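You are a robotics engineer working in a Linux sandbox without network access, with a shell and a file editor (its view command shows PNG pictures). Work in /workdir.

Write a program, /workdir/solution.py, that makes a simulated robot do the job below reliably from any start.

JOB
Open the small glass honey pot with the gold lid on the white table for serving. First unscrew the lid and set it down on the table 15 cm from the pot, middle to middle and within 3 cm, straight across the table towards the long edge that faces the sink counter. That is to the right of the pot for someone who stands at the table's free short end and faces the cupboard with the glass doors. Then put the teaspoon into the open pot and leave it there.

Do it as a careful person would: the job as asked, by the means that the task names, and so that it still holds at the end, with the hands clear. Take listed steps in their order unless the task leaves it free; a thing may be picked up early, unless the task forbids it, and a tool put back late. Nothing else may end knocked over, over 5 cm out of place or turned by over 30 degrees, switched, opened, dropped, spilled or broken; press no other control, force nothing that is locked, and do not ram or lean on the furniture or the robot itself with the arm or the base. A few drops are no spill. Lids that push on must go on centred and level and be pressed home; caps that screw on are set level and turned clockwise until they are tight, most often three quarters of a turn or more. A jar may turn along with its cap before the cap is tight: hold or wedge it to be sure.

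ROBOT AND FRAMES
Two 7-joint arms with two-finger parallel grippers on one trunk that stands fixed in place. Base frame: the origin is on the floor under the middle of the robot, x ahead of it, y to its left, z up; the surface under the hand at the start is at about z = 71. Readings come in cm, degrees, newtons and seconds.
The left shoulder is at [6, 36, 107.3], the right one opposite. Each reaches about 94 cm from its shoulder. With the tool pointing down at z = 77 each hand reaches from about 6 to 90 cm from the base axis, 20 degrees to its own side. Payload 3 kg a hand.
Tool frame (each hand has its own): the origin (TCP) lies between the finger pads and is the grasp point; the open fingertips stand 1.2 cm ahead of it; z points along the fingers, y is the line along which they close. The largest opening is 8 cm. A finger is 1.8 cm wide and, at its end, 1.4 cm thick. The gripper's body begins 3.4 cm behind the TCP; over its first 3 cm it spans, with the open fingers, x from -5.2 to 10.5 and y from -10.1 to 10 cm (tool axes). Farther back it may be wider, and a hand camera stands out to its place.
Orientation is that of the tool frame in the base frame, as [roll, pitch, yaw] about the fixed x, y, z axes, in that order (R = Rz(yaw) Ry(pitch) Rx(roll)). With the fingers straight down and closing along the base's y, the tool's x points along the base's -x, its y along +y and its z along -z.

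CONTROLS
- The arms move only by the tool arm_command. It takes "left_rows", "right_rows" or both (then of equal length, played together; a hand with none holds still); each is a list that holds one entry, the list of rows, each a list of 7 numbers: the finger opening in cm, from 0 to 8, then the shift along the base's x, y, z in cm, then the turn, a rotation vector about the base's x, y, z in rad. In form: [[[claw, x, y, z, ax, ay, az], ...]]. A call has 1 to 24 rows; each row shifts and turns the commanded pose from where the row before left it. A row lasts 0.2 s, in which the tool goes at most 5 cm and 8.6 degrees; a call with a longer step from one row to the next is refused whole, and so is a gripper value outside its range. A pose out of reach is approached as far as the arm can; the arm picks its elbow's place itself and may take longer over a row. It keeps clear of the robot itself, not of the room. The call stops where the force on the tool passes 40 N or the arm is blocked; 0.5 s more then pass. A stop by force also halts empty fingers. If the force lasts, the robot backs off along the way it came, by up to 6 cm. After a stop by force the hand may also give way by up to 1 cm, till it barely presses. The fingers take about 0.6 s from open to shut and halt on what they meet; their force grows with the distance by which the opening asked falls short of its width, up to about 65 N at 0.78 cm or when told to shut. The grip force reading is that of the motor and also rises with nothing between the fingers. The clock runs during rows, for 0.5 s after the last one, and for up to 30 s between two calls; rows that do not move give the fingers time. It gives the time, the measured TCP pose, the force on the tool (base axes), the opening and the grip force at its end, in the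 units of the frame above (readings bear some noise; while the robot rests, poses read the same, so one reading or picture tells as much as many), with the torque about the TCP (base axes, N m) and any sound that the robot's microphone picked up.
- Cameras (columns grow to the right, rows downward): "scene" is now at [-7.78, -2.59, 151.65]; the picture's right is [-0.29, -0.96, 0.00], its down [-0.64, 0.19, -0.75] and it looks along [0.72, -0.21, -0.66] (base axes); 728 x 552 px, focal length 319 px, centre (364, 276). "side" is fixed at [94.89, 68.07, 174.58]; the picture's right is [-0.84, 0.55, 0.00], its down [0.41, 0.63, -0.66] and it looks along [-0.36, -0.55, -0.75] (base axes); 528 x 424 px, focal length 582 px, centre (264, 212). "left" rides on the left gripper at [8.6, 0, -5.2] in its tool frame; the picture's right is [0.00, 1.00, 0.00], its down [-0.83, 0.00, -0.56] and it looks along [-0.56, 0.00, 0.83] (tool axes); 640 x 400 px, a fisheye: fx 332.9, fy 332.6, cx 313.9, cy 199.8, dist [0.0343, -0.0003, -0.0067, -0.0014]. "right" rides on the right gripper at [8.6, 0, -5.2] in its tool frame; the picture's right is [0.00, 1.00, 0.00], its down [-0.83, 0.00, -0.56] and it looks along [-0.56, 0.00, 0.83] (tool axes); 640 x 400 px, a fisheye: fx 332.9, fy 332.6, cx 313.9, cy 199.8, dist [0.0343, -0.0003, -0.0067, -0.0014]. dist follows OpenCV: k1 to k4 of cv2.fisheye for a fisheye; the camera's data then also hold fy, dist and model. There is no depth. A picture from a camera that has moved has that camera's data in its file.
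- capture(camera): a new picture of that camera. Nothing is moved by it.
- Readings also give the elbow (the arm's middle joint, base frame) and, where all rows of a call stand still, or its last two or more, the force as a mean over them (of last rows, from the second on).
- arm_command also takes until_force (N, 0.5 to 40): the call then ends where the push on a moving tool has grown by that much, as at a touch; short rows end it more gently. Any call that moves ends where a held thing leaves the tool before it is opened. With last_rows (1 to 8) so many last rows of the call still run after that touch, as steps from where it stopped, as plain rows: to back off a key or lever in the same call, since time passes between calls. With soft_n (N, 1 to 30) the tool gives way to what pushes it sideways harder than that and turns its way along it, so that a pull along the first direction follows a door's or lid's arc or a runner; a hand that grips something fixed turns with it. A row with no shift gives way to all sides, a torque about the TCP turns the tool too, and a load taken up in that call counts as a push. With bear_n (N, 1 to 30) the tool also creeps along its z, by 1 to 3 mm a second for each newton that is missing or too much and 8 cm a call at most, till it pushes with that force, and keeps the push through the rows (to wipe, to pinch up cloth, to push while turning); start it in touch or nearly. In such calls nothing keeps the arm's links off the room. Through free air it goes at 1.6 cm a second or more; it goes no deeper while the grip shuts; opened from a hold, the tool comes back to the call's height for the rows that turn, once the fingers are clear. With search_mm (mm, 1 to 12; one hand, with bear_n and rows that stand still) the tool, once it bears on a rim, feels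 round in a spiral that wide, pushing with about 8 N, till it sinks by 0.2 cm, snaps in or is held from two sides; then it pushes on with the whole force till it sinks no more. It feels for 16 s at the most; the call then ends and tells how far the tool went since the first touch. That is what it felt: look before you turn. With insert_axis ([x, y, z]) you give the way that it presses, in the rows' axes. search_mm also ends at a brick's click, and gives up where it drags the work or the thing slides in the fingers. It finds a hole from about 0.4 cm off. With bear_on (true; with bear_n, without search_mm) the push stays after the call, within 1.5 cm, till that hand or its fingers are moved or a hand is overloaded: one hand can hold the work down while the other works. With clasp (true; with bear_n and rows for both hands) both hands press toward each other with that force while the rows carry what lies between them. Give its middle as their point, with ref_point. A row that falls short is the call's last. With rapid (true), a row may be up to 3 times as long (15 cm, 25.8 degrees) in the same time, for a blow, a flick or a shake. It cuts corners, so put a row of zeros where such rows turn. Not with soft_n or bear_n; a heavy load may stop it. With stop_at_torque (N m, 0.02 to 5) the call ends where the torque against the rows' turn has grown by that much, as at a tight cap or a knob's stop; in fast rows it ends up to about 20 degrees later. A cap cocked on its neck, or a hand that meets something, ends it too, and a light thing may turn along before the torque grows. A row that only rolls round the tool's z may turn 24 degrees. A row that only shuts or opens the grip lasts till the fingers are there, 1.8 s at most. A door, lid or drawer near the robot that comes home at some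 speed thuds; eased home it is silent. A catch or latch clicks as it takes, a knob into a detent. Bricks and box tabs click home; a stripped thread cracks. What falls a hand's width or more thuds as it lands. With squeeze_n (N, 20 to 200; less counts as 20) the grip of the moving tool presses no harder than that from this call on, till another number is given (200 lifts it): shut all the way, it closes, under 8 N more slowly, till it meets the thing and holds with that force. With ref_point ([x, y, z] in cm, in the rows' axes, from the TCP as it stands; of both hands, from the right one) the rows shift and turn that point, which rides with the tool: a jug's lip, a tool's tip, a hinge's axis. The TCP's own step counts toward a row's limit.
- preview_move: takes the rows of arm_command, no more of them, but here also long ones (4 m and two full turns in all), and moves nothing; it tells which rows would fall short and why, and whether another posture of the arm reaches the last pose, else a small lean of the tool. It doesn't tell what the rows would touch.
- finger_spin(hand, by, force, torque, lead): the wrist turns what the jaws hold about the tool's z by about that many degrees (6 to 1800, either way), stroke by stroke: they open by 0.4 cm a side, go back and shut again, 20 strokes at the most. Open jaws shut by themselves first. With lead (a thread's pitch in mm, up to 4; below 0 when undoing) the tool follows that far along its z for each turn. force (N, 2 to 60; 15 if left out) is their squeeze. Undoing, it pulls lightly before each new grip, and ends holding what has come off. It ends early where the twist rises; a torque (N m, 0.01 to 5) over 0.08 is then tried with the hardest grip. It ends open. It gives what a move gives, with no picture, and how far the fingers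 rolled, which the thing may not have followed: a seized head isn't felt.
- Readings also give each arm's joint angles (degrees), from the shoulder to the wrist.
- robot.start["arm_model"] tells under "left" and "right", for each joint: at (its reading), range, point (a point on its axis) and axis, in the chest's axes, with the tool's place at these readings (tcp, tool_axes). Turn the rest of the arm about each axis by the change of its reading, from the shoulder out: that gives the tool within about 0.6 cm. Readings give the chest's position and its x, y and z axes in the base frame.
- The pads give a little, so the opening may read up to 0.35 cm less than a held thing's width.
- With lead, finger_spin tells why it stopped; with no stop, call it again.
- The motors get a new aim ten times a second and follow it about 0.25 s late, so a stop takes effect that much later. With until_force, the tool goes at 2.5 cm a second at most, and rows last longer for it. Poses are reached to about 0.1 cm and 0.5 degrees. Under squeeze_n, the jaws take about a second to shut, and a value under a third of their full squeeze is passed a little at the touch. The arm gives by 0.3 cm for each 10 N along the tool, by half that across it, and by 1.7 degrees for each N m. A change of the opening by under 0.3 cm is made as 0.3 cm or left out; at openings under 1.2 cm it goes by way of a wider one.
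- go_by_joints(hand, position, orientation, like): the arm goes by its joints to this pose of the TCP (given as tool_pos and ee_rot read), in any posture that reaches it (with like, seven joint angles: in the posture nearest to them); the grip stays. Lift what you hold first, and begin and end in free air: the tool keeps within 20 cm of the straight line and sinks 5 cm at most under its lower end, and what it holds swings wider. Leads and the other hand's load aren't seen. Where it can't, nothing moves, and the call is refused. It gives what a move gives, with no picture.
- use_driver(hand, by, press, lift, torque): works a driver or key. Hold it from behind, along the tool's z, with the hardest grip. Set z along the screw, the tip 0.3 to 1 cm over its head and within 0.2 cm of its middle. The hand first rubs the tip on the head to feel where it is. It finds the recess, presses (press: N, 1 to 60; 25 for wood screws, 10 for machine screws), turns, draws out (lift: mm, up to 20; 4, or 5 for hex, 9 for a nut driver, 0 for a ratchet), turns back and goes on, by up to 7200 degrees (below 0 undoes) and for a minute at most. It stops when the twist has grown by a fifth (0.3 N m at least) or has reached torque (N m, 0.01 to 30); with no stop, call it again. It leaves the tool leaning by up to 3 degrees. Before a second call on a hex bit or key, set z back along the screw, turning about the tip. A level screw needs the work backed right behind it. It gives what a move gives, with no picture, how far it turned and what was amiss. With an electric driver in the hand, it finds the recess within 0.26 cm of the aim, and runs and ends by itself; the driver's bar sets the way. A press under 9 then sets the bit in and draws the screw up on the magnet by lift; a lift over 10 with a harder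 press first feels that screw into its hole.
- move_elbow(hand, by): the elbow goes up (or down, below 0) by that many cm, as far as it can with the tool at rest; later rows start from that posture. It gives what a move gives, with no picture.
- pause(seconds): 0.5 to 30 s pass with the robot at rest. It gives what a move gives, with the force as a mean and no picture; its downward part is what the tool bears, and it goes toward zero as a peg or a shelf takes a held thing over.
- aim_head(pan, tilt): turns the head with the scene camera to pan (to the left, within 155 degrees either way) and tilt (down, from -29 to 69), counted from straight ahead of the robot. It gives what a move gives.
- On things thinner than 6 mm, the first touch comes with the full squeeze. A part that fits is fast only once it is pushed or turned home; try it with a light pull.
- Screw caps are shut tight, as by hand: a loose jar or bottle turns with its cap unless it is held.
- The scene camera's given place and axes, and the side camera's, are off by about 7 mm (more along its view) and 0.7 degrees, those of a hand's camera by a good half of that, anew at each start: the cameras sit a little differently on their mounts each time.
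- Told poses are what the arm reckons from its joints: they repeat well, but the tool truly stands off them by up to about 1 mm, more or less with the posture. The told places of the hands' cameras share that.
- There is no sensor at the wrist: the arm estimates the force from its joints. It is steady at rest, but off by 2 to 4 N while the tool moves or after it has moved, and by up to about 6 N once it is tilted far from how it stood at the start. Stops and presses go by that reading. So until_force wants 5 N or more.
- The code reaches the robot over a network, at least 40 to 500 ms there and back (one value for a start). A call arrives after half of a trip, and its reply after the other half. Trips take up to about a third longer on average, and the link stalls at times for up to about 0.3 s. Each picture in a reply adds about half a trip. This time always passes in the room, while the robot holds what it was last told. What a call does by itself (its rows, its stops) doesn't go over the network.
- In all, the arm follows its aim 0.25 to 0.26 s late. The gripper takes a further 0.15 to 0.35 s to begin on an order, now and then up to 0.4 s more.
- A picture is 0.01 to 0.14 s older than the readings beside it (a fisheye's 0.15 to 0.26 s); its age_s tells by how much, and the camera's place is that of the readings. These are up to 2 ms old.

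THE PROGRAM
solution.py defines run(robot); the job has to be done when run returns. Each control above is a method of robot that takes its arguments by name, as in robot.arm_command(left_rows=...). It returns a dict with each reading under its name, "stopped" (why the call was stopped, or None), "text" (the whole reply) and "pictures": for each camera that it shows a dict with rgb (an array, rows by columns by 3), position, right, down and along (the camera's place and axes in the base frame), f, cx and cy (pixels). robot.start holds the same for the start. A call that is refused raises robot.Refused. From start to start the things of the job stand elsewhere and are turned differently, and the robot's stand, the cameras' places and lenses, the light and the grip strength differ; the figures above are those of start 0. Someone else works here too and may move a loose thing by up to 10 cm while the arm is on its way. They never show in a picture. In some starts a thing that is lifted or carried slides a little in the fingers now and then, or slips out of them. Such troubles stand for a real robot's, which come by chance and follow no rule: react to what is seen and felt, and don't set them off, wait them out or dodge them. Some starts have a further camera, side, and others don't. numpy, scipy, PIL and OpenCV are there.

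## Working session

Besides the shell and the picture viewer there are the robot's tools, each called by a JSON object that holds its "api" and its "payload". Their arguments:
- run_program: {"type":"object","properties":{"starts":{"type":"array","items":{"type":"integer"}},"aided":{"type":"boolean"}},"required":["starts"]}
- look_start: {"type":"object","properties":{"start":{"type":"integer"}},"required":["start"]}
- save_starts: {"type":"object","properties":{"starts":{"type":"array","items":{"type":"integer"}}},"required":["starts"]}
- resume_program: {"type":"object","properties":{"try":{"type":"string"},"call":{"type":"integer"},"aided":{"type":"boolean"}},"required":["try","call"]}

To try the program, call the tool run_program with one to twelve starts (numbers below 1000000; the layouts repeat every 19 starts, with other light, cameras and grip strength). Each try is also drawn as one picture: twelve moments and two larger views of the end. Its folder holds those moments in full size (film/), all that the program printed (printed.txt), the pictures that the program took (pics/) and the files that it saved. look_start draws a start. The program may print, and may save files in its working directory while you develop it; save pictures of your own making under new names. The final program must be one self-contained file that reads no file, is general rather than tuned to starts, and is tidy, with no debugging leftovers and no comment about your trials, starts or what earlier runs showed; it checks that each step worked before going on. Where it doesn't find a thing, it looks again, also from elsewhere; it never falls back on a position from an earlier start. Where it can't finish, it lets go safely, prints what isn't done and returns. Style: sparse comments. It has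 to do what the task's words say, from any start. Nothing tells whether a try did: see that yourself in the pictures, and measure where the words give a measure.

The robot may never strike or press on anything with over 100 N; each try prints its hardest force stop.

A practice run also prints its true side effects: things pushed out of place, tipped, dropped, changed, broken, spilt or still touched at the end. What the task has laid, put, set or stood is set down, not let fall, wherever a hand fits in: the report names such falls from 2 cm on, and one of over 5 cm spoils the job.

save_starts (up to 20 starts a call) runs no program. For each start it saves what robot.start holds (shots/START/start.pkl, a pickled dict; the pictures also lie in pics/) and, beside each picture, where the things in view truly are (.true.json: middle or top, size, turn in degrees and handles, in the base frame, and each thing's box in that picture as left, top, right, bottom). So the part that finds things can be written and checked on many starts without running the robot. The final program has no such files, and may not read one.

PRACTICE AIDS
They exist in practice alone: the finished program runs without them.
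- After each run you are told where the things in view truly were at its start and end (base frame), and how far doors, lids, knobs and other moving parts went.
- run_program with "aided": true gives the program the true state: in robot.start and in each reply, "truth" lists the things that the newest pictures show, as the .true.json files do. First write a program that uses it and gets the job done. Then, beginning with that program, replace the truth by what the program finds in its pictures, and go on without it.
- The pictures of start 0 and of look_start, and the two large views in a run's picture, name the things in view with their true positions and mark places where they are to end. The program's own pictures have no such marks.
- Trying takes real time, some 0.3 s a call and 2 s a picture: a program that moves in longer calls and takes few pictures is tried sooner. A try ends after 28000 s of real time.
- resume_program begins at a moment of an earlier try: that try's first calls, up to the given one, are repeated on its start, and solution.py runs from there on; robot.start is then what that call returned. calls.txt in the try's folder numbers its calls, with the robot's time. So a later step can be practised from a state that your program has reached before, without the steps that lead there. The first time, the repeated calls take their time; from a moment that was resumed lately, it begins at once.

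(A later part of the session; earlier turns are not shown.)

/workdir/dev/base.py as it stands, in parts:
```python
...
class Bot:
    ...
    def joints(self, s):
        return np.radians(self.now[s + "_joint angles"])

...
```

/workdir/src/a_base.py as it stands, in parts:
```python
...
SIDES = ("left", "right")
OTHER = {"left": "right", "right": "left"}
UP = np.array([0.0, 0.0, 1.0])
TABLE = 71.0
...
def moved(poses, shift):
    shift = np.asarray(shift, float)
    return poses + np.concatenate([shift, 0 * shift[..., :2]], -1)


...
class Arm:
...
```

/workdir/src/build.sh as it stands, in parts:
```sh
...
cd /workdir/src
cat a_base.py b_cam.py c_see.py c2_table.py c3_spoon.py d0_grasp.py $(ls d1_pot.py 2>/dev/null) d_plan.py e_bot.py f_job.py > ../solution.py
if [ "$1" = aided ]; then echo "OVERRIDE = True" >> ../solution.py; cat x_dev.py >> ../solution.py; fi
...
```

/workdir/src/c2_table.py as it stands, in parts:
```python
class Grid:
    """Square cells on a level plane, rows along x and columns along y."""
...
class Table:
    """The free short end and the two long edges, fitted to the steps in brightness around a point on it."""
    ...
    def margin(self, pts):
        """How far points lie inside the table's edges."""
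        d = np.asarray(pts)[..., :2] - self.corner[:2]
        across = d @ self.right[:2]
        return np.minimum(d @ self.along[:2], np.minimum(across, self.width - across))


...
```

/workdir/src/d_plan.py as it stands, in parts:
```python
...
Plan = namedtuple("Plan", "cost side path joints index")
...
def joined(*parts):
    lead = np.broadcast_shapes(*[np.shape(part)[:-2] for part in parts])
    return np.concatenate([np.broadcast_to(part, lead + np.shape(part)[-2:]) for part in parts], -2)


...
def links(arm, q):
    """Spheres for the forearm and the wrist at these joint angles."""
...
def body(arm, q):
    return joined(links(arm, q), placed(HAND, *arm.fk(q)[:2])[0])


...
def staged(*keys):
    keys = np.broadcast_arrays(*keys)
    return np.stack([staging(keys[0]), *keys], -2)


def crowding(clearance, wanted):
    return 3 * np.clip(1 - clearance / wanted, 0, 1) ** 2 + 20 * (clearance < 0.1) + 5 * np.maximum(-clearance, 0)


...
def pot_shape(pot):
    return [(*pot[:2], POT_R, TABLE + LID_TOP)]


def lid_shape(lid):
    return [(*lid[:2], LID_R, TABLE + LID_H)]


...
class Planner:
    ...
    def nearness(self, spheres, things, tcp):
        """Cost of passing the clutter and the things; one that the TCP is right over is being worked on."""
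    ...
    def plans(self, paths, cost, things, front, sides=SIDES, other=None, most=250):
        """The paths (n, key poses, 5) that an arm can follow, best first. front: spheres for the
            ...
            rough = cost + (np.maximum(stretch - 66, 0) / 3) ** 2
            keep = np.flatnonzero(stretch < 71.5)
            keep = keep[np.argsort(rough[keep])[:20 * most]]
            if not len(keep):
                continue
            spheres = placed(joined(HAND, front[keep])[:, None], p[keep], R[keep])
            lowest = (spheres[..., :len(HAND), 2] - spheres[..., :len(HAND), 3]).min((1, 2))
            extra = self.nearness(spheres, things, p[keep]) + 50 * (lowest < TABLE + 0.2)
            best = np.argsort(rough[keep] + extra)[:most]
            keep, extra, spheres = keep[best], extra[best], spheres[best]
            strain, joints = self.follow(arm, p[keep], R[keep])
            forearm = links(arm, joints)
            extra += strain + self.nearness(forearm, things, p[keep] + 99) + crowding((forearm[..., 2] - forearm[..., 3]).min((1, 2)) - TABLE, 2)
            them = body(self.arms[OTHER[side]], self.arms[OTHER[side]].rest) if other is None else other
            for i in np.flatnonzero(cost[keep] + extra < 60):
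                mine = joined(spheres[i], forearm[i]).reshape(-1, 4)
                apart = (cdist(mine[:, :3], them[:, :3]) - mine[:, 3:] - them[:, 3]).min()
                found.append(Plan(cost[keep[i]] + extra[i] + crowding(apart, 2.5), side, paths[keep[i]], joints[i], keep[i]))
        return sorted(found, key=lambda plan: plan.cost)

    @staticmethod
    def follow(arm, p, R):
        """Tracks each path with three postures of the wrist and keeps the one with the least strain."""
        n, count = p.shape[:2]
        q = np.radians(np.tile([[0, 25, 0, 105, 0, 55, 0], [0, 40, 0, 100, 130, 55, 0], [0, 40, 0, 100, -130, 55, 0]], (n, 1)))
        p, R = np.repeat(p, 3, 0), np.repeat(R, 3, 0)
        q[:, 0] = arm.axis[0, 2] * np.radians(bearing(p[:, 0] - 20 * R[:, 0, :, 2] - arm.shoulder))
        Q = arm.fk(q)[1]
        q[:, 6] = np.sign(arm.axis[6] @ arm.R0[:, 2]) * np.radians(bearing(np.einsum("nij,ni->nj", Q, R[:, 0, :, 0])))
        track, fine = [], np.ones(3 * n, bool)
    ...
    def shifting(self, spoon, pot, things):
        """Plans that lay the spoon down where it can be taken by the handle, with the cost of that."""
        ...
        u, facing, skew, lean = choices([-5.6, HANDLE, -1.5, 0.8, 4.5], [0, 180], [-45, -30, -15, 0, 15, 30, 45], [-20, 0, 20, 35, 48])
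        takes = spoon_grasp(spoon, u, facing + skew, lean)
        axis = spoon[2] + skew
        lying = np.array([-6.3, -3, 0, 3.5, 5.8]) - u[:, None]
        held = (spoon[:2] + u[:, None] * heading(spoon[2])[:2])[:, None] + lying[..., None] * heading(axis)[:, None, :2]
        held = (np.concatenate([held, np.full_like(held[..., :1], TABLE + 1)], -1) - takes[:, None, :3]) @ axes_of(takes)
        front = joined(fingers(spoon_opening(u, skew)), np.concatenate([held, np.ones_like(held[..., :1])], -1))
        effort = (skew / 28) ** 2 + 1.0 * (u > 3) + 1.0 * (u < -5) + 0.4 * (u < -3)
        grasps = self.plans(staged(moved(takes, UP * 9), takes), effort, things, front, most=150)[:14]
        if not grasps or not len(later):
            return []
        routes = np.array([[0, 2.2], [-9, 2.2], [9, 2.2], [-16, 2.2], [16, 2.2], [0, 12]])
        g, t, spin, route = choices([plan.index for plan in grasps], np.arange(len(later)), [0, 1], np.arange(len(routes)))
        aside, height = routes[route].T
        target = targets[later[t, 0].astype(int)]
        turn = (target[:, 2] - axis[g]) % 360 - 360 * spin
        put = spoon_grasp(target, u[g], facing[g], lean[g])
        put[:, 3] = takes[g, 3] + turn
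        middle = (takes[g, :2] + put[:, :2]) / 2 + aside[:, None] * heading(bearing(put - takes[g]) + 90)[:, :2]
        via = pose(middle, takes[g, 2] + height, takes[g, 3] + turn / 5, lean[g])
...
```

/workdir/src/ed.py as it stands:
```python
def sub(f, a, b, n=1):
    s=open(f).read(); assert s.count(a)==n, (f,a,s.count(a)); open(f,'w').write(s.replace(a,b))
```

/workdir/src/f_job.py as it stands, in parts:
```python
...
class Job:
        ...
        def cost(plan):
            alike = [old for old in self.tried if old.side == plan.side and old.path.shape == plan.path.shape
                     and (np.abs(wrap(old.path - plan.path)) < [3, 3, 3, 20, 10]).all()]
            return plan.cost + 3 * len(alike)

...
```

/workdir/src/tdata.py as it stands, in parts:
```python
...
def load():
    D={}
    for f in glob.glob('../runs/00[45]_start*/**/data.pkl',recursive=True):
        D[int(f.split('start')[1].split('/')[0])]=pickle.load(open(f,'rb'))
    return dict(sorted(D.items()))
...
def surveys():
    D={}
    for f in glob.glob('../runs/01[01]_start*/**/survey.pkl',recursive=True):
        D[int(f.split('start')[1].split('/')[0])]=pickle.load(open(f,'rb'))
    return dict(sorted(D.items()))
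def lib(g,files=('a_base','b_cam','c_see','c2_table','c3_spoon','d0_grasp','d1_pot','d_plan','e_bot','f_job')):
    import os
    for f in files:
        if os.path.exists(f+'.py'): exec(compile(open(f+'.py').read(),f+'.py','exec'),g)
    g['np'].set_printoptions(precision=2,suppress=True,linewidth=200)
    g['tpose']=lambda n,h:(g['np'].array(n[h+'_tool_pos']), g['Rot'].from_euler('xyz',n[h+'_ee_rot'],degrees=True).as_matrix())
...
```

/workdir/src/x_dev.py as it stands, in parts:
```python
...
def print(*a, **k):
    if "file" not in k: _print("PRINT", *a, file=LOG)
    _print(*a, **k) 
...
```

```bash
cd /workdir/src && cat b_cam.py c_see.py c2_table.py c3_spoon.py; cat /tmp/old_costs.txt | grep -E '^1 '; cat /tmp/new_costs.txt | grep -E '^1 '
```

```text
def project(pic, pts):
    d = np.asarray(pts, float) - pic["position"]
    x, y, z = d @ pic["right"], d @ pic["down"], d @ pic["along"]
    if pic.get("model") == "fisheye":
        r = np.maximum(np.hypot(x, y), 1e-9)
        t = np.minimum(np.arctan2(r, z), 1.45)
        k = pic["dist"]
        s = t * (1 + k[0] * t ** 2 + k[1] * t ** 4 + k[2] * t ** 6 + k[3] * t ** 8) / r
    else:
        s = 1 / np.maximum(z, 1e-3)
    return np.stack([pic["cx"] + pic["f"] * x * s, pic["cy"] + pic.get("fy", pic["f"]) * y * s], -1)


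def rays(pic, px):
    px = np.asarray(px, float)
    x, y = (px[..., 0] - pic["cx"]) / pic["f"], (px[..., 1] - pic["cy"]) / pic.get("fy", pic["f"])
    z = np.ones_like(x)
    if pic.get("model") == "fisheye":
        r = np.maximum(np.hypot(x, y), 1e-9)
        t, k = r.copy(), pic["dist"]
        for _ in range(8):
            t = r / (1 + k[0] * t ** 2 + k[1] * t ** 4 + k[2] * t ** 6 + k[3] * t ** 8)
        x, y, z = x * np.sin(t) / r, y * np.sin(t) / r, np.cos(t)
    d = x[..., None] * pic["right"] + y[..., None] * pic["down"] + z[..., None] * pic["along"]
    return d / np.linalg.norm(d, axis=-1, keepdims=True)


def on_level(pic, px, z):
    d = rays(pic, px)
    return pic["position"] + d * ((z - pic["position"][2]) / np.minimum(d[..., 2], -1e-3))[..., None]


def sample(pic, pts, image=None):
    """The picture's values at a grid of points in space, and where they are in view."""
    image = pic["rgb"] if image is None else image
    px = project(pic, pts).astype(np.float32)
    h, w = image.shape[:2]
    seen = (px[..., 0] > 1) & (px[..., 0] < w - 2) & (px[..., 1] > 1) & (px[..., 1] < h - 2)
    px = np.clip(px, -5, 5000)
    return cv2.remap(image.astype(np.float32), px[..., 0], px[..., 1], cv2.INTER_LINEAR, borderMode=cv2.BORDER_REPLICATE), seen


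PAD_Y, PAD_Z = 4.97, 1.05


def blur(image, sigma):
    return cv2.GaussianBlur(image, (0, 0), sigma)


def disc(radius):
    return cv2.getStructuringElement(cv2.MORPH_ELLIPSE, (2 * int(radius) + 1,) * 2)


def peak(values, i):
    a, b, c = values[i - 1:i + 2]
    return i + float(np.clip(0.5 * (a - c) / min(a - 2 * b + c, -1e-9), -1, 1))


def shifted(pic, origin, axes, error):
    """The picture with its camera moved by a mounting error given in the tool's axes."""
    turn = axes @ Rot.from_rotvec(error[3:]).as_matrix() @ axes.T
    moved = {k: turn @ np.asarray(pic[k], float) for k in ("right", "down", "along")}
    return {**pic, **moved, "position": pic["position"] + axes @ error[:3]}


def mount_error(shots):
    """How a hand's camera sits, from the outer tip corners of the open black pads.
    shots: (picture, TCP, tool axes), with different backgrounds."""
    cell = 0.025
    ys, zs = np.arange(-7.5, 7.5, cell), np.arange(3.6, -2.2, -cell)
    plane = np.stack(np.broadcast_arrays(0.9, ys[None], zs[:, None]), -1)
    views = [sample(pic, p + plane @ R.T)[0].max(2) / np.percentile(pic["rgb"], 90) for pic, p, R in shots]
    light = np.log(blur(np.mean(views, 0), 1.5) + 0.08)
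    corners = []
    for sign in (-1, 1):
        img = light if sign > 0 else light[:, ::-1].copy()
        box = lambda w, h, dx, dy: np.roll(cv2.blur(img, (w, h)), (-dy, -dx), (0, 1))
        top = box(25, 5, -14, -4) - box(25, 5, -14, 4)
        edge = box(5, 45, 4, 25) - box(5, 45, -4, 25)
        score = np.minimum(top, edge) + 0.3 * (top + edge) - 0.3 * box(25, 45, -14, 25)
        score[:, np.abs(ys - PAD_Y) > 1.9] = -9
        score[np.abs(zs - PAD_Z) > 2.0] = -9
        r, c = np.unravel_index(score.argmax(), score.shape)
        if min(top[r, c], edge[r, c]) < 0.2:
            return None
        flat = np.exp(img)
        down = -np.gradient(flat[r - 8:r + 9, c - 26:c - 4].mean(1))
        out = np.gradient(flat[r + 6:r + 45, c - 8:c + 9].mean(0))
        r, c = r - 8 + peak(down, 3 + down[3:-3].argmax()), c - 8 + peak(out, 3 + out[3:-3].argmax())
        y = ys[0] + c * cell
        corners.append([0.9, y if sign > 0 else -y - cell, zs[0] - r * cell])
    pic, p, R = shots[-1]
    seen = project(pic, p + np.array(corners) @ R.T)
    true = p + np.array([[0.9, -PAD_Y, PAD_Z], [0.9, PAD_Y, PAD_Z]]) @ R.T
    usual = np.array([0.25 * pic["right"], 0.25 * pic["down"], 0.5 * pic["along"]]) @ R
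    error = lambda e: np.r_[e[:3] @ usual, 0.005 * e[3:]]
    fit = least_squares(lambda e: np.r_[(project(shifted(pic, p, R, error(e)), true) - seen).ravel() / 0.4, e], np.zeros(6))
    return error(fit.x) if fit.cost < 25 else None


def balanced(pic):
    """Colours as parts of the white table's."""
    rgb = blur(pic["rgb"].astype(np.float32), 0.7)
    flat = rgb[::4, ::4].reshape(-1, 3)
    light = flat.sum(1)
    bright = flat[(light >= np.percentile(light, 80)) & (light <= np.percentile(light, 97))]
    return rgb / np.median(bright, 0)


def gold(pic):
    r, g, b = np.moveaxis(balanced(pic), 2, 0)
    return (g - b > 0.3 * (g + 0.1)) & (g > 0.58 * r) & (g < r)


def lid_outline(centre):
    t = np.linspace(0, 2 * np.pi, 72, endpoint=False)
    ring = np.stack([np.cos(t), np.sin(t), 0 * t], 1)
    return centre + np.concatenate([ring * LID_R - UP * LID_H / 2, ring * LID_R + UP * (LID_H / 2 - 0.1),
                                    ring * (LID_R - 0.12) + UP * LID_H / 2])


def lids(pic):
    """For each gold patch, a function that fits a level lid at a given height to it: its middle and the misfit in cm."""
    mask = cv2.morphologyEx(gold(pic).astype(np.uint8), cv2.MORPH_CLOSE, disc(2))
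    found = []
    angles = np.linspace(0, 2 * np.pi, 32, endpoint=False)
    ways = np.stack([np.cos(angles), np.sin(angles)])
    for contour in cv2.findContours(mask, cv2.RETR_EXTERNAL, cv2.CHAIN_APPROX_NONE)[0]:
        px = contour[:, 0].astype(float)
        if cv2.contourArea(contour) < 60 or px.min() < 1 or (px.max(0) > np.array(mask.shape[::-1]) - 2).any():
            continue
        body = np.zeros_like(mask)
        cv2.drawContours(body, [contour], -1, 1, -1)
        size = math.sqrt(cv2.contourArea(cv2.convexHull(contour)))
        if size > 40:
            body = cv2.morphologyEx(body, cv2.MORPH_OPEN, disc(2))
        px = np.argwhere(body > cv2.erode(body, disc(1)))[:, ::-1]
        if len(px) < 10:
            continue
        d = rays(pic, px)
        ahead = unit(d.mean(0))
        across = unit(np.cross(ahead, pic["down"]))
        basis = np.stack([across, np.cross(ahead, across)], 1)
        extent = lambda d, basis=basis, ahead=ahead: ((d @ basis / (d @ ahead)[:, None]) @ ways).max(0)
        seen = extent(d) + 1.25 / pic["f"]
        far = LID_R / (seen[:16] + seen[16:]).max() * 2

        def fit(z, seen=seen, extent=extent, far=far, ahead=ahead):
            res = least_squares(lambda v: (extent(lid_outline(np.append(v, z)) - pic["position"]) - seen) * far,
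                                (pic["position"] + ahead * far)[:2], loss="soft_l1", f_scale=0.05)
            return np.append(res.x, z), float(np.abs(res.fun).mean())

        found.append(fit)
    return found


class Grid:
    """Square cells on a level plane, rows along x and columns along y."""

    def __init__(self, low, high, cell):
        self.low, self.cell = np.asarray(low, float)[:2], cell
        x, y = (np.arange(a, b, cell) for a, b in zip(self.low, high))
        self.xy = np.stack(np.meshgrid(x, y, indexing="ij"), -1)

    def at(self, z):
        return np.concatenate([self.xy, np.full_like(self.xy[..., :1], z)], -1)

    def read(self, image, pts):
        i = ((np.asarray(pts)[..., :2] - self.low) / self.cell).astype(np.float32)
        return cv2.remap(image.astype(np.float32), i[..., 1], i[..., 0], cv2.INTER_LINEAR)


def top_view(pic, grid, z=TABLE):
    """Log colours on the grid, 0 for the bare table, and the cells that are in view."""
    view, seen = sample(pic, grid.at(z), balanced(pic))
    return np.log(view + 0.1) - math.log(1.1), seen


class Table:
    """The free short end and the two long edges, fitted to the steps in brightness around a point on it."""

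    def __init__(self, pics, point):
        grid = Grid(point - 130, point + 130, 0.5)
        steps = np.zeros(grid.xy.shape, np.float32)
        for pic in pics:
            view, seen = top_view(pic, grid)
            light = blur(view.mean(2), 1.5)
            slope = np.stack(np.gradient(light), -1)
            valid = cv2.erode(seen.astype(np.uint8), disc(5)) * (cv2.dilate(light, disc(5)) > -0.4)
            steps += slope * (valid / np.sqrt((slope ** 2).sum(-1) + 0.03 ** 2))[..., None]
        steps = blur(steps, 1.5)
        a, r = np.meshgrid(np.arange(-80, 70), np.arange(-95, 96), indexing="ij")

        def fit(angle):
            along, right = heading(angle)[:2], heading(angle - 90)[:2]
            turned = grid.read(steps, point[:2] + a[..., None] * along + r[..., None] * right)
            end, side = np.cumsum(turned @ along, 1)[:80], np.cumsum(turned @ right, 0)
            side = (side[70:150] - side[:80]) / 70
            best = (0.0,)
            for width in range(60, 96):
                i = np.arange(95 - width, 96)
                edges = (end[:, i + width] - end[:, i]) / width, side[:, i], -side[:, i + width]
                score = np.prod(np.maximum(edges, 0), 0) ** (1 / 3)
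                j, k = np.unravel_index(score.argmax(), score.shape)
                best = max(best, (score[j, k], angle, a[j, 0], r[0, i[k]], width))
            return best

        coarse = max(fit(angle) for angle in range(-180, 180, 2))
        self.score, self.angle, end, left, self.width = max(fit(coarse[1] + d) for d in np.arange(-2, 2.1, 0.5))
        self.along, self.right = heading(self.angle), heading(self.angle - 90)
        self.corner = np.append(point[:2], 0) + end * self.along + left * self.right

    def margin(self, pts):
        """How far points lie inside the table's edges."""
        d = np.asarray(pts)[..., :2] - self.corner[:2]
        across = d @ self.right[:2]
        return np.minimum(d @ self.along[:2], np.minimum(across, self.width - across))


def clutter(pics, table, grid, known):
    """Where other things stand: two cameras agree on the bare top and on shadows, and
    disagree where something hides it. known: upright cylinders (x, y, radius, top) to leave out."""
    on = table.margin(grid.xy) > 3
    views = []
    for pic in pics:
        view, seen = top_view(pic, grid)
        view = blur(view, 0.5 / grid.cell)
        bare = seen & on & (view.min(2) > -0.45)
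        for sigma, limit in ((14, 0.2), (10, 0.1), (6, 0.06)):
            weight = bare.astype(np.float32)
            level = blur(view * weight[..., None], sigma / grid.cell) / (blur(weight, sigma / grid.cell)[..., None] + 1e-4)
            bare = seen & on & (np.abs(view - level).max(2) < limit)
        on = on & seen
        eye = pic["position"]
        for x, y, radius, top in known:
            for z in np.arange(top, TABLE - 1, -1):
                on &= gap(eye + (grid.at(TABLE) - eye) * (eye[2] - z) / (eye[2] - TABLE), (x, y)) > radius + 1.5
        views.append(view - level)
    a, b = views
    differ = np.abs(a - b).max(2)
    shadow = (np.maximum(a, b).max(2) < -0.1) & (np.maximum(np.ptp(a, axis=2), np.ptp(b, axis=2)) < 0.15)
    odd = (differ > max(0.04, 4 * np.percentile(differ[on], 20))) | (np.minimum(a, b).max(2) > 0.07)
    odd = (odd & on & ~ndimage.binary_dilation(shadow, disc(1.5 / grid.cell))).astype(np.uint8)
    _, labels, stats, _ = cv2.connectedComponentsWithStats(cv2.morphologyEx(odd, cv2.MORPH_OPEN, disc(0.5 / grid.cell)))
    odd = (labels > 0) & (stats[labels, cv2.CC_STAT_AREA] * grid.cell ** 2 > 8)
    return cv2.morphologyEx(odd.astype(np.uint8), cv2.MORPH_CLOSE, disc(6 / grid.cell)) > 0


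# The lying spoon from the handle's end to the bowl's tip: place along it, half width, height.
SPOON = np.array([[-7, 0, .12], [-6.85, .3, .12], [-6.4, .43, .13], [-5.6, .46, .17], [-4.8, .42, .24], [-4, .38, .32],
                  [-3, .34, .44], [-2, .31, .58], [-1, .28, .75], [0, .25, .92], [1, .23, 1.1], [1.85, .23, 1.23],
                  [2.4, .32, 1.27], [2.65, .64, 1.3], [2.95, .93, 1.3], [3.35, 1.17, 1.3], [3.85, 1.33, 1.3], [4.35, 1.39, 1.3],
                  [4.85, 1.35, 1.3], [5.35, 1.24, 1.3], [5.85, 1.07, 1.3], [6.3, .82, 1.3], [6.65, .52, 1.3], [6.85, .28, 1.3],
                  [6.87, 0, 1.3]])
SPOON_RING = np.concatenate([SPOON, SPOON[-2::-1] * [1, -1, 1]])
SPOON_POINTS, SPOON_WAYS = (SPOON_RING[1:] + SPOON_RING[:-1]) / 2, unit(np.diff(SPOON_RING, axis=0))


class Edges:
    """How well lines in space fall on a picture's edges."""

    def __init__(self, pic, spread=0.0, grain=0.6):
        light = np.log(blur(balanced(pic), grain) + 0.15)
        gy, gx = np.gradient(light, axis=(0, 1))
        field = np.stack([gy * gy - gx * gx, -2 * gx * gy, gx * gx + gy * gy], -1).mean(2)
        floor = max(8 * np.percentile(field[..., 2], 35), (0.015 / grain) ** 2)
        self.pic, self.field = pic, field / (field[..., 2:] + floor)
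        if spread:
            self.field = blur(self.field, spread)

    def mean_along(self, points, ways, share):
        """The mean over the points that are in view, which have to be this share of all."""
        px = project(self.pic, points)
        seen = ((px > 3) & (px < np.array(self.field.shape[1::-1]) - 4)).all(-1)
        return (self.along(points, ways) * seen).sum(-1) / np.maximum(seen.sum(-1), share * seen.shape[-1])

    def along(self, points, ways):
        """Near 1 where an edge runs the given way, near -1 where one crosses it, else 0."""
        shape = points.shape[:-1]
        points, ways = (np.broadcast_to(v, points.shape).reshape(-1, shape[-1], 3) for v in (points, ways))
        px = project(self.pic, points)
        u, v = np.moveaxis(project(self.pic, points + 0.05 * ways) - px, -1, 0)
        px = np.clip(px, -9, 5000).astype(np.float32)
        field = np.concatenate([cv2.remap(self.field, part, None, cv2.INTER_LINEAR) for part in np.array_split(px, len(px) // 30000 + 1)])
        return ((field[..., 0] * (u * u - v * v) + field[..., 1] * 2 * u * v) / (u * u + v * v + 1e-12)).reshape(shape)


def spoon_axes(yaw):
    return np.stack([heading(yaw), heading(yaw + 90), heading(yaw) * 0 + UP], -2)


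def spoon_fit(edges, spoons, every=1, whole=True):
    """Scores for rows of x, y, yaw. Handle and bowl both have to show, and the handle has to end."""
    axes = spoon_axes(spoons[..., 2])
    origin = np.concatenate([spoons[..., :2], np.full_like(spoons[..., 2:], TABLE)], -1)[..., None, :]
    if not whole:
        return edges.mean_along(origin + SPOON_POINTS @ axes, SPOON_WAYS @ axes, 0.35)
    beyond = np.array([[u, v, 0.1] for u in (-8.5, -10) for v in (-0.4, 0.4)])
    points = np.concatenate([SPOON_POINTS[::every], beyond])
    ways = np.concatenate([SPOON_WAYS[::every], [[1, 0, 0]] * len(beyond)])
    score = edges.along(origin + points @ axes, ways @ axes)
    u = points[:, 0]
    handle = score[..., (u < 2) & (u > -8)].mean(-1) - 0.5 * np.maximum(score[..., u < -8].mean(-1), 0)
    bowl = score[..., u > 2].mean(-1)
    return (handle + bowl + np.minimum(handle, bowl)) / 3


def lattice(*spans):
    return np.stack(np.meshgrid(*[np.arange(-size, size + 1e-6, step) for size, step in spans], indexing="ij"), -1)


def spoon_near(pic, guess, reach, turn, whole=True):
    """The best place for the spoon near a guess, and its score."""
    scale = pic["f"] / np.linalg.norm(np.append(guess[:2], TABLE) - pic["position"])
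    rough = guess + lattice((reach, 0.3), (reach, 0.3), (turn, 3.0)).reshape(-1, 3)
    rough = rough[np.argsort(-spoon_fit(Edges(pic, 0.15 * scale), rough, whole=whole))[:60]]
    fine = (rough[:, None] + lattice((0.1, 0.1), (0.1, 0.1), (1.0, 1.0)).reshape(-1, 3)).reshape(-1, 3)
    score = spoon_fit(Edges(pic), fine, whole=whole)
    return fine[score.argmax()], score.max()


def spoons_in(pics, table, around, reach):
    """Likely places of the spoon on the table, as (score, [x, y, yaw]), best first."""
    grid = Grid(np.array(around[:2]) - reach, np.array(around[:2]) + reach, 0.3)
    edges = [Edges(pic, 1.0) for pic in pics]
    marks = []
    for e in edges:
        field, seen = sample(e.pic, grid.at(TABLE + 1.2), e.field)
        field = blur(field * seen[..., None], 1 / grid.cell)
        busy = field[..., 2] - np.hypot(field[..., 0], field[..., 1])
        marks.append(cv2.dilate(busy - blur(busy, 3 / grid.cell), disc(2)))
    marks = blur(np.mean(marks, 0), 2) * (table.margin(grid.xy) > -3)
    tops = np.argwhere((marks == cv2.dilate(marks, disc(2 / grid.cell))) & (marks > 0.03))
    found = []
    for top in tops[np.argsort(-marks[tuple(tops.T)])[:25]]:
        spoons = lattice((2.1, 0.35), (2.1, 0.35), (180, 4.0))
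        spoons[..., :2] += grid.xy[tuple(top)] - 4.6 * heading(spoons[..., 2])[..., :2]
        scores = [spoon_fit(e, spoons, 2) for e in edges]
        slack = [(3, 3, 1) if "dist" in pic else (7, 7, 1) for pic in pics]
        total = np.mean([0.8 * ndimage.maximum_filter(s, size) + 0.2 * s for s, size in zip(scores, slack)], 0)
        found.append((total.max(), spoons.reshape(-1, 3)[total.argmax()]))
    return sorted(found, key=lambda f: -f[0])
1 open 1.2 t 0.3 way 0 az -60.0 -60.0 left c 0.0 q [ 16.  57.   5.  99. 134.  65.  14.] | top [-90. -25.] goal right c 1.2 q [  27.   42.   -1.  115.   64.   26. -124.]
1 stand t 0.0 NONE | shift t 1.2 left c 5.1 q [ 14.  70.   4.  64. -58.  33. -89.] [83.56 14.13 72.5  51.   35.  ] [83.74 15.42 74.7  30.   35.  ]
1 open 1.2 t 0.3 way 0 az -60.0 -60.0 left c 0.0 q [ 16.  57.   5.  99. 134.  65.  14.] | top [-90. -25.] goal right c 1.2 q [  27.   42.   -1.  115.   64.   26. -124.]
1 stand t 0.0 NONE | shift t 1.3 NONE
```

```bash
cd /workdir/src && cat > t35.py <<'EOF'
from tdata import *
import sys,time,os
lib(globals())
D=surveys()
cache=pickle.load(open('/tmp/tc.pkl','rb'))
for s,d in D.items():
    if s%19!=1: continue
    pot=np.array(d['truth']['honey jar']['centre']); sp=d['truth']['teaspoon']; sp=np.array([*sp['centre'][:2],sp['yaw']])
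    grid=Grid([20,-70],[140,60],.5)
    T=Table.__new__(Table); T.__dict__.update(cache[s][0])
    P=Planner({h:Arm(d['start'],h) for h in SIDES},T,grid,cache[s][1])
    goal=pot+15*T.right
    print(s,pot,sp,goal, T.margin(sp))
    th=pot_shape(pot)+lid_shape(goal)
    orig=P.plans
    def spy(paths,cost,things,front,*a,**k):
        r=orig(paths,cost,things,front,*a,**k)
        print('plans',paths.shape,len(r),[ (p.side,round(p.cost,1)) for p in r[:14]])
        for p in r[:5]: print('   ',np.round(p.path[2],1),np.round(p.path[-1],1),np.round(np.degrees(p.joints[-1])))
        return r
    P.plans=spy
    B=P.shifting(sp,pot,th)
    print(len(B))
EOF
python t35.py
```

```text
39 [69.   0.4 75.8] [83.4 13.3 81. ] [ 58.39 -10.21  75.8 ] 14.060660171779832
plans (3264, 8, 5) 479 [('left', np.float64(1.9)), ('left', np.float64(2.6)), ('left', np.float64(3.2)), ('left', np.float64(3.2)), ('left', np.float64(3.6)), ('right', np.float64(3.6)), ('left', np.float64(4.0)), ('right', np.float64(4.1)), ('right', np.float64(4.2)), ('right', np.float64(4.2)), ('right', np.float64(4.2)), ('right', np.float64(4.2)), ('left', np.float64(4.3)), ('right', np.float64(4.4))]
    [79.5 13.  72.5 30.  35. ] [ 69.3   0.9  82.5  60.  -55. ] [  -0.   64.   28.   69.   30.   69. -119.]
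    [79.5 13.  72.5 30.  35. ] [ 69.    1.   82.5  90.  -55. ] [  -6.   53.   34.   94.   52.   35. -121.]
    [78.9 15.  72.5  0.  35. ] [ 69.3   0.9  82.5  60.  -55. ] [   4.   63.   21.   68.   37.   71. -122.]
    [78.9 15.  72.5  0.  35. ] [ 69.    1.   82.5  90.  -55. ] [   2.   50.   23.   93.   62.   40. -125.]
    [81.  11.5 72.5 60.  35. ] [ 69.3   0.9  82.5  60.  -55. ] [  -2.   65.   31.   69.   27.   68. -118.]
plans (350, 3, 5) 79 [('left', np.float64(0.4)), ('left', np.float64(0.4)), ('left', np.float64(0.5)), ('left', np.float64(0.5)), ('left', np.float64(0.9)), ('left', np.float64(0.9)), ('left', np.float64(1.2)), ('left', np.float64(1.2)), ('left', np.float64(1.2)), ('left', np.float64(1.2)), ('left', np.float64(1.2)), ('left', np.float64(1.2)), ('left', np.float64(1.3)), ('left', np.float64(1.4))]
    [ 83.5  14.   72.5 276.   35. ] [ 83.5  14.   72.5 276.   35. ] [ 5. 79. 12. 47. 30. 50. 84.]
    [ 83.2  11.8  72.5 276.   35. ] [ 83.2  11.8  72.5 276.   35. ] [ 6. 79. 12. 47. 30. 49. 85.]
    [ 83.1  12.1  72.5 276.   48. ] [ 83.1  12.1  72.5 276.   48. ] [11. 81. -3. 45. 62. 57. 69.]
    [ 83.5  14.4  72.5 276.   48. ] [ 83.5  14.4  72.5 276.   48. ] [ 9. 81. -3. 45. 61. 59. 69.]
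    [ 82.7   9.5  72.5 276.   48. ] [ 82.7   9.5  72.5 276.   48. ] [13. 81. -3. 45. 63. 56. 70.]
plans (5040, 7, 5) 0 []
0
```

```bash
cd /workdir/src && cat ed.py && cp d_plan.py /tmp/d_plan_before.py && python - <<'EOF'
from ed import sub
sub('d_plan.py','''            best = np.argsort(rough[keep] + extra)[:most]
            keep, extra, spheres = keep[best], extra[best], spheres[best]
            strain, joints = self.follow(arm, p[keep], R[keep])
            forearm = links(arm, joints)
            extra += strain + self.nearness(forearm, things, p[keep] + 99) + crowding((forearm[..., 2] - forearm[..., 3]).min((1, 2)) - TABLE, 2)
            them = body(self.arms[OTHER[side]], self.arms[OTHER[side]].rest) if other is None else other
            for i in np.flatnonzero(cost[keep] + extra < 60):
                mine = joined(spheres[i], forearm[i]).reshape(-1, 4)
                apart = (cdist(mine[:, :3], them[:, :3]) - mine[:, 3:] - them[:, 3]).min()
                found.append(Plan(cost[keep[i]] + extra[i] + crowding(apart, 2.5), side, paths[keep[i]], joints[i], keep[i]))
        return sorted(found, key=lambda plan: plan.cost)
''','''            them = body(self.arms[OTHER[side]], self.arms[OTHER[side]].rest) if other is None else other
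            order = np.argsort(rough[keep] + extra)[:5 * most]
            for batch in np.split(order, np.arange(most, len(order), most)):
                n = keep[batch]
                if batch[0] != order[0] and rough[n[0]] + extra[batch[0]] > min([20] + [plan.cost - 1 for plan in found]):
                    break
                strain, joints = self.follow(arm, p[n], R[n])
                forearm = links(arm, joints)
                total = cost[n] + extra[batch] + strain + self.nearness(forearm, things, p[n] + 99)
                total += crowding((forearm[..., 2] - forearm[..., 3]).min((1, 2)) - TABLE, 2)
                for i in np.flatnonzero(total < 60):
                    mine = joined(spheres[batch[i]], forearm[i]).reshape(-1, 4)
                    apart = (cdist(mine[:, :3], them[:, :3]) - mine[:, 3:] - them[:, 3]).min()
                    found.append(Plan(total[i] + crowding(apart, 2.5), side, paths[n[i]], joints[i], n[i]))
        return sorted(found, key=lambda plan: plan.cost)
''')
sub('d_plan.py','''        grasps = self.plans(staged(moved(takes, UP * 9), takes), effort, things, front, most=150)[:14]
        if not grasps or not len(later):
            return []
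''','''        kinds = {}
        for plan in self.plans(staged(moved(takes, UP * 9), takes), effort, things, front, most=200):
            kinds.setdefault((plan.side, facing[plan.index], skew[plan.index]), []).append(plan)
        grasps = sorted((plan for kind in kinds.values() for plan in kind[:3] if plan.cost < 20), key=lambda plan: plan.cost)[:24]
        if not grasps or not len(later):
            return []
''')
EOF
python t35.py | tail -16; python t6.py os > /tmp/new2_costs.txt; paste -d'\n' <(grep stand /tmp/old_costs.txt) <(grep stand /tmp/new2_costs.txt) | cut -c1-200
```

```text
def sub(f, a, b, n=1):
    s=open(f).read(); assert s.count(a)==n, (f,a,s.count(a)); open(f,'w').write(s.replace(a,b))
    [78.9 15.  72.5  0.  35. ] [ 69.3   0.9  82.5  60.  -55. ] [   4.   63.   21.   68.   37.   71. -122.]
    [78.9 15.  72.5  0.  35. ] [ 69.    1.   82.5  90.  -55. ] [   2.   50.   23.   93.   62.   40. -125.]
    [81.  11.5 72.5 60.  35. ] [ 69.3   0.9  82.5  60.  -55. ] [  -2.   65.   31.   69.   27.   68. -118.]
plans (350, 3, 5) 79 [('left', np.float64(0.4)), ('left', np.float64(0.4)), ('left', np.float64(0.5)), ('left', np.float64(0.5)), ('left', np.float64(0.9)), ('left', np.float64(0.9)), ('left', np.float64(1.2)), ('left', np.float64(1.2)), ('left', np.float64(1.2)), ('left', np.float64(1.2)), ('left', np.float64(1.2)), ('left', np.float64(1.2)), ('left', np.float64(1.3)), ('left', np.float64(1.4))]
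    [ 83.5  14.   72.5 276.   35. ] [ 83.5  14.   72.5 276.   35. ] [ 5. 79. 12. 47. 30. 50. 84.]
    [ 83.2  11.8  72.5 276.   35. ] [ 83.2  11.8  72.5 276.   35. ] [ 6. 79. 12. 47. 30. 49. 85.]
    [ 83.1  12.1  72.5 276.   48. ] [ 83.1  12.1  72.5 276.   48. ] [11. 81. -3. 45. 62. 57. 69.]
    [ 83.5  14.4  72.5 276.   48. ] [ 83.5  14.4  72.5 276.   48. ] [ 9. 81. -3. 45. 61. 59. 69.]
    [ 82.7   9.5  72.5 276.   48. ] [ 82.7   9.5  72.5 276.   48. ] [13. 81. -3. 45. 63. 56. 70.]
plans (8640, 7, 5) 155 [('left', np.float64(5.5)), ('left', np.float64(5.7)), ('left', np.float64(5.7)), ('left', np.float64(6.5)), ('left', np.float64(6.5)), ('left', np.float64(6.5)), ('left', np.float64(6.5)), ('left', np.float64(6.6)), ('left', np.float64(7.0)), ('left', np.float64(7.0)), ('left', np.float64(7.0)), ('left', np.float64(7.2)), ('left', np.float64(7.2)), ('left', np.float64(7.3))]
    [83.6 14.1 72.5 51.  35. ] [83.7 15.4 72.5 30.  35. ] [ 14.  70.   4.  64. -58.  33. -89.]
    [ 83.8  14.4  72.4 231.  -20. ] [ 84.1  15.6  72.4 210.  -20. ] [ 18.  73.  -3.  57. -19.  38.  62.]
    [83.8 14.4 72.4 51.  20. ] [84.1 15.6 72.4 30.  20. ] [  18.   73.   -3.   57.  -19.   38. -118.]
    [83.5 12.1 72.4 36.  20. ] [82.1 14.5 72.4 30.  20. ] [  22.   69.   -6.   65.  -17.   34. -117.]
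    [83.9 14.3 72.4 36.  20. ] [84.1 15.6 72.4 30.  20. ] [  20.   73.   -6.   57.  -16.   38. -120.]
155
0 stand t 0.7 right c 5.3 q [ 92.  62. -53. 103. -26.  24. 108.] skew 0 turn 75 low 0 exp 0.28 | shift t 2.2 right c 4.5 q [ 34.  64. -10.  78.  27.  20. -23.] [ 77.47   1.74  72.44 263.   -20.  ] [ 7
0 stand t 0.7 right c 5.5 q [ 92.  62. -53. 103. -26.  24. 108.] skew 0 turn 75 low 0 exp 0.28 | shift t 2.7 right c 4.5 q [ 34.  64. -10.  78.  27.  20. -23.] [ 77.47   1.74  72.44 263.   -20.  ] [ 7
1 stand t 0.0 NONE | shift t 1.2 left c 5.1 q [ 14.  70.   4.  64. -58.  33. -89.] [83.56 14.13 72.5  51.   35.  ] [83.74 15.42 74.7  30.   35.  ]
1 stand t 0.0 NONE | shift t 1.5 left c 5.5 q [ 14.  70.   4.  64. -58.  33. -89.] [83.56 14.13 72.5  51.   35.  ] [83.74 15.42 74.7  30.   35.  ]
2 stand t 0.0 NONE | shift t 1.7 right c 6.8 q [  25.   73.   -3.   49.    0.   77. -187.] [  81.8    -4.     72.44 -124.    -20.  ] [ 71.32  -8.82  74.64  30.   -20.  ]
2 stand t 0.0 NONE | shift t 2.2 right c 6.9 q [  13.   76.   22.   48.  -24.   80. -179.] [  81.8    -4.     72.44 -124.    -20.  ] [ 71.32  -8.82  74.64  30.   -20.  ]
3 stand t 0.6 left c 6.5 q [ 50.  74. -40.  59. -20.  57. 105.] skew 0 turn -75 low 8 exp 0.91 | shift t 2.0 left c 8.9 q [19. 57.  7. 89. 53. 56. 44.] [ 89.78  28.11  72.47 -47.    48.  ] [  59.89   
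3 stand t 0.6 left c 6.5 q [ 50.  74. -40.  59. -20.  57. 105.] skew 0 turn -75 low 8 exp 0.91 | shift t 2.5 left c 8.9 q [19. 57.  7. 89. 53. 56. 44.] [ 89.78  28.11  72.47 -47.    48.  ] [  59.89   
4 stand t 0.7 right c 3.8 q [ -14.   52.   33.   96.   48.   42. -123.] skew 0 turn 165 low 11 exp 0.32
4 stand t 0.8 right c 3.8 q [ -14.   52.   33.   96.   48.   42. -123.] skew 0 turn 165 low 11 exp 0.32
6 stand t 0.9 right c 2.5 q [ 18.  73.  32.  59.  39.  23. -93.] skew 0 turn -75 low 0 exp 0.44
6 stand t 1.0 right c 2.5 q [ 18.  73.  32.  59.  39.  23. -93.] skew 0 turn -75 low 0 exp 0.44
7 stand t 0.0 NONE | shift t 2.3 left c 4.5 q [ 24.  57.  -1.  84.   2.  39. -98.] [75.21  8.97 72.2  52.    0.  ] [70.6   8.31 74.4  60.    0.  ]
7 stand t 0.0 NONE | shift t 3.0 left c 4.5 q [ 24.  57.  -1.  84.   2.  39. -98.] [75.21  8.97 72.2  52.    0.  ] [70.6   8.31 74.4  60.    0.  ]
8 stand t 0.6 left c 6.2 q [  17.   67.    5.   58.   63.   56. -111.] skew 0 turn 105 low 19 exp 0.29 | shift t 2.3 left c 4.8 q [16. 73. -8. 53.  9. 54. 38.] [ 77.56  25.21  72.2  164.     0.  ] [ 8
8 stand t 0.7 left c 6.2 q [  17.   67.    5.   58.   63.   56. -111.] skew 0 turn 105 low 19 exp 0.29 | shift t 2.7 left c 4.8 q [16. 73. -8. 53.  9. 54. 38.] [ 77.56  25.21  72.2  164.     0.  ] [ 8
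9 stand t 0.5 left c 3.9 q [  4.  71.  44.  75.  30.  12. -92.] skew 0 turn 135 low 0 exp 0.43
9 stand t 0.5 left c 3.9 q [  4.  71.  44.  75.  30.  12. -92.] skew 0 turn 135 low 0 exp 0.43
10 stand t 0.0 NONE | shift t 1.5 right c 9.0 q [ 31.  78. -17.  47. -16.  72. -58.] [ 84.99  -5.76  72.5  382.    35.  ] [ 77.   -16.55  74.7  270.    35.  ]
10 stand t 0.0 NONE | shift t 1.3 right c 9.0 q [ 31.  78. -17.  47. -16.  72. -58.] [ 84.99  -5.76  72.5  382.    35.  ] [ 77.   -16.55  74.7  270.    35.  ]
11 stand t 0.4 left c 1.9 q [   0.   69.   36.   68.   31.   43. -105.] skew 0 turn 15 low 0 exp 0.42
11 stand t 0.4 left c 1.9 q [   0.   69.   36.   68.   31.   43. -105.] skew 0 turn 15 low 0 exp 0.42
12 stand t 0.7 left c 41.3 q [ 56.  63. -45.  87. -19.  51. 113.] skew 10 turn -60 low 9 exp 0.73 | shift t 1.6 left c 8.9 q [  33.   76.   -1.   50.  -23.   47. -103.] [ 87.29  19.87  72.44 -28.    2
12 stand t 0.7 left c 41.3 q [ 56.  63. -45.  87. -19.  51. 113.] skew 10 turn -60 low 9 exp 0.73 | shift t 1.4 left c 8.8 q [  33.   76.   -1.   50.  -23.   47. -103.] [ 87.29  19.87  72.44 -28.    2
13 stand t 0.0 NONE | shift t 2.1 left c 9.0 q [ 52.  52.  -5.  93. -22.  44. -55.] [85.69 25.6  72.44 57.   20.  ] [52.82 -9.32 84.44 60.   20.  ]
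13 stand t 0.0 NONE | shift t 2.3 left c 8.2 q [ 7. 78. -4. 47. 46. 61. 71.] [ 85.46  25.19  72.5  -78.    35.  ] [ 83.    20.15  74.7  -90.    35.  ]
14 stand t 0.0 NONE | shift t 1.7 left c 6.9 q [   2.   74.   15.   52.    5.   62. -116.] [ 80.27   4.88  72.44 110.   -20.  ] [ 79.03  18.52  74.64  60.   -20.  ]
14 stand t 0.0 NONE | shift t 1.6 left c 6.9 q [   2.   74.   15.   52.    5.   62. -116.] [ 80.27   4.88  72.44 110.   -20.  ] [ 79.03  18.52  74.64  60.   -20.  ]
15 stand t 0.8 right c 2.8 q [  19.   45.    8.   96.  103.   27. -134.] skew 0 turn -135 low 0 exp 0.33
15 stand t 0.7 right c 2.8 q [  19.   45.    8.   96.  103.   27. -134.] skew 0 turn -135 low 0 exp 0.33
16 stand t 0.2 left c 2.1 q [ -7.  74.  31.  55.  37.  31. -94.] skew 0 turn 45 low 0 exp 0.28
16 stand t 0.2 left c 2.1 q [ -7.  74.  31.  55.  37.  31. -94.] skew 0 turn 45 low 0 exp 0.28
17 stand t 0.7 right c 46.7 q [  -3.   64.   34.   74.   23.   69. -120.] skew -10 turn 240 low 17 exp 0.73 | shift t 2.1 left c 8.5 q [ 32.  44.  11. 114. 108.  30.  26.] [ 76.95   5.16  72.47 257.  
17 stand t 0.7 right c 46.7 q [  -3.   64.   34.   74.   23.   69. -120.] skew -10 turn 240 low 17 exp 0.73 | shift t 2.6 left c 8.5 q [ 32.  44.  11. 114. 108.  30.  26.] [ 76.95   5.16  72.47 257.  
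18 stand t 1.5 left c 5.5 q [  -2.   61.   33.   78.   23.   71. -123.] skew 0 turn 60 low 0 exp 0.64 | shift t 3.4 right c 7.8 q [ 48.  41. -10. 121. -91.  38. -25.] [ 57.9   12.59  72.47 -12.    48.
18 stand t 1.4 left c 5.5 q [  -2.   61.   33.   78.   23.   71. -123.] skew 0 turn 60 low 0 exp 0.64 | shift t 4.2 right c 7.8 q [ 48.  41. -10. 121. -91.  38. -25.] [ 57.9   12.59  72.47 -12.    48.
6 stand t 0.9 right c 2.5 q [ 18.  73.  32.  59.  39.  23. -92.] skew 0 turn -75 low 0 exp 0.44
6 stand t 1.0 right c 2.5 q [ 18.  73.  32.  59.  39.  23. -92.] skew 0 turn -75 low 0 exp 0.44
```

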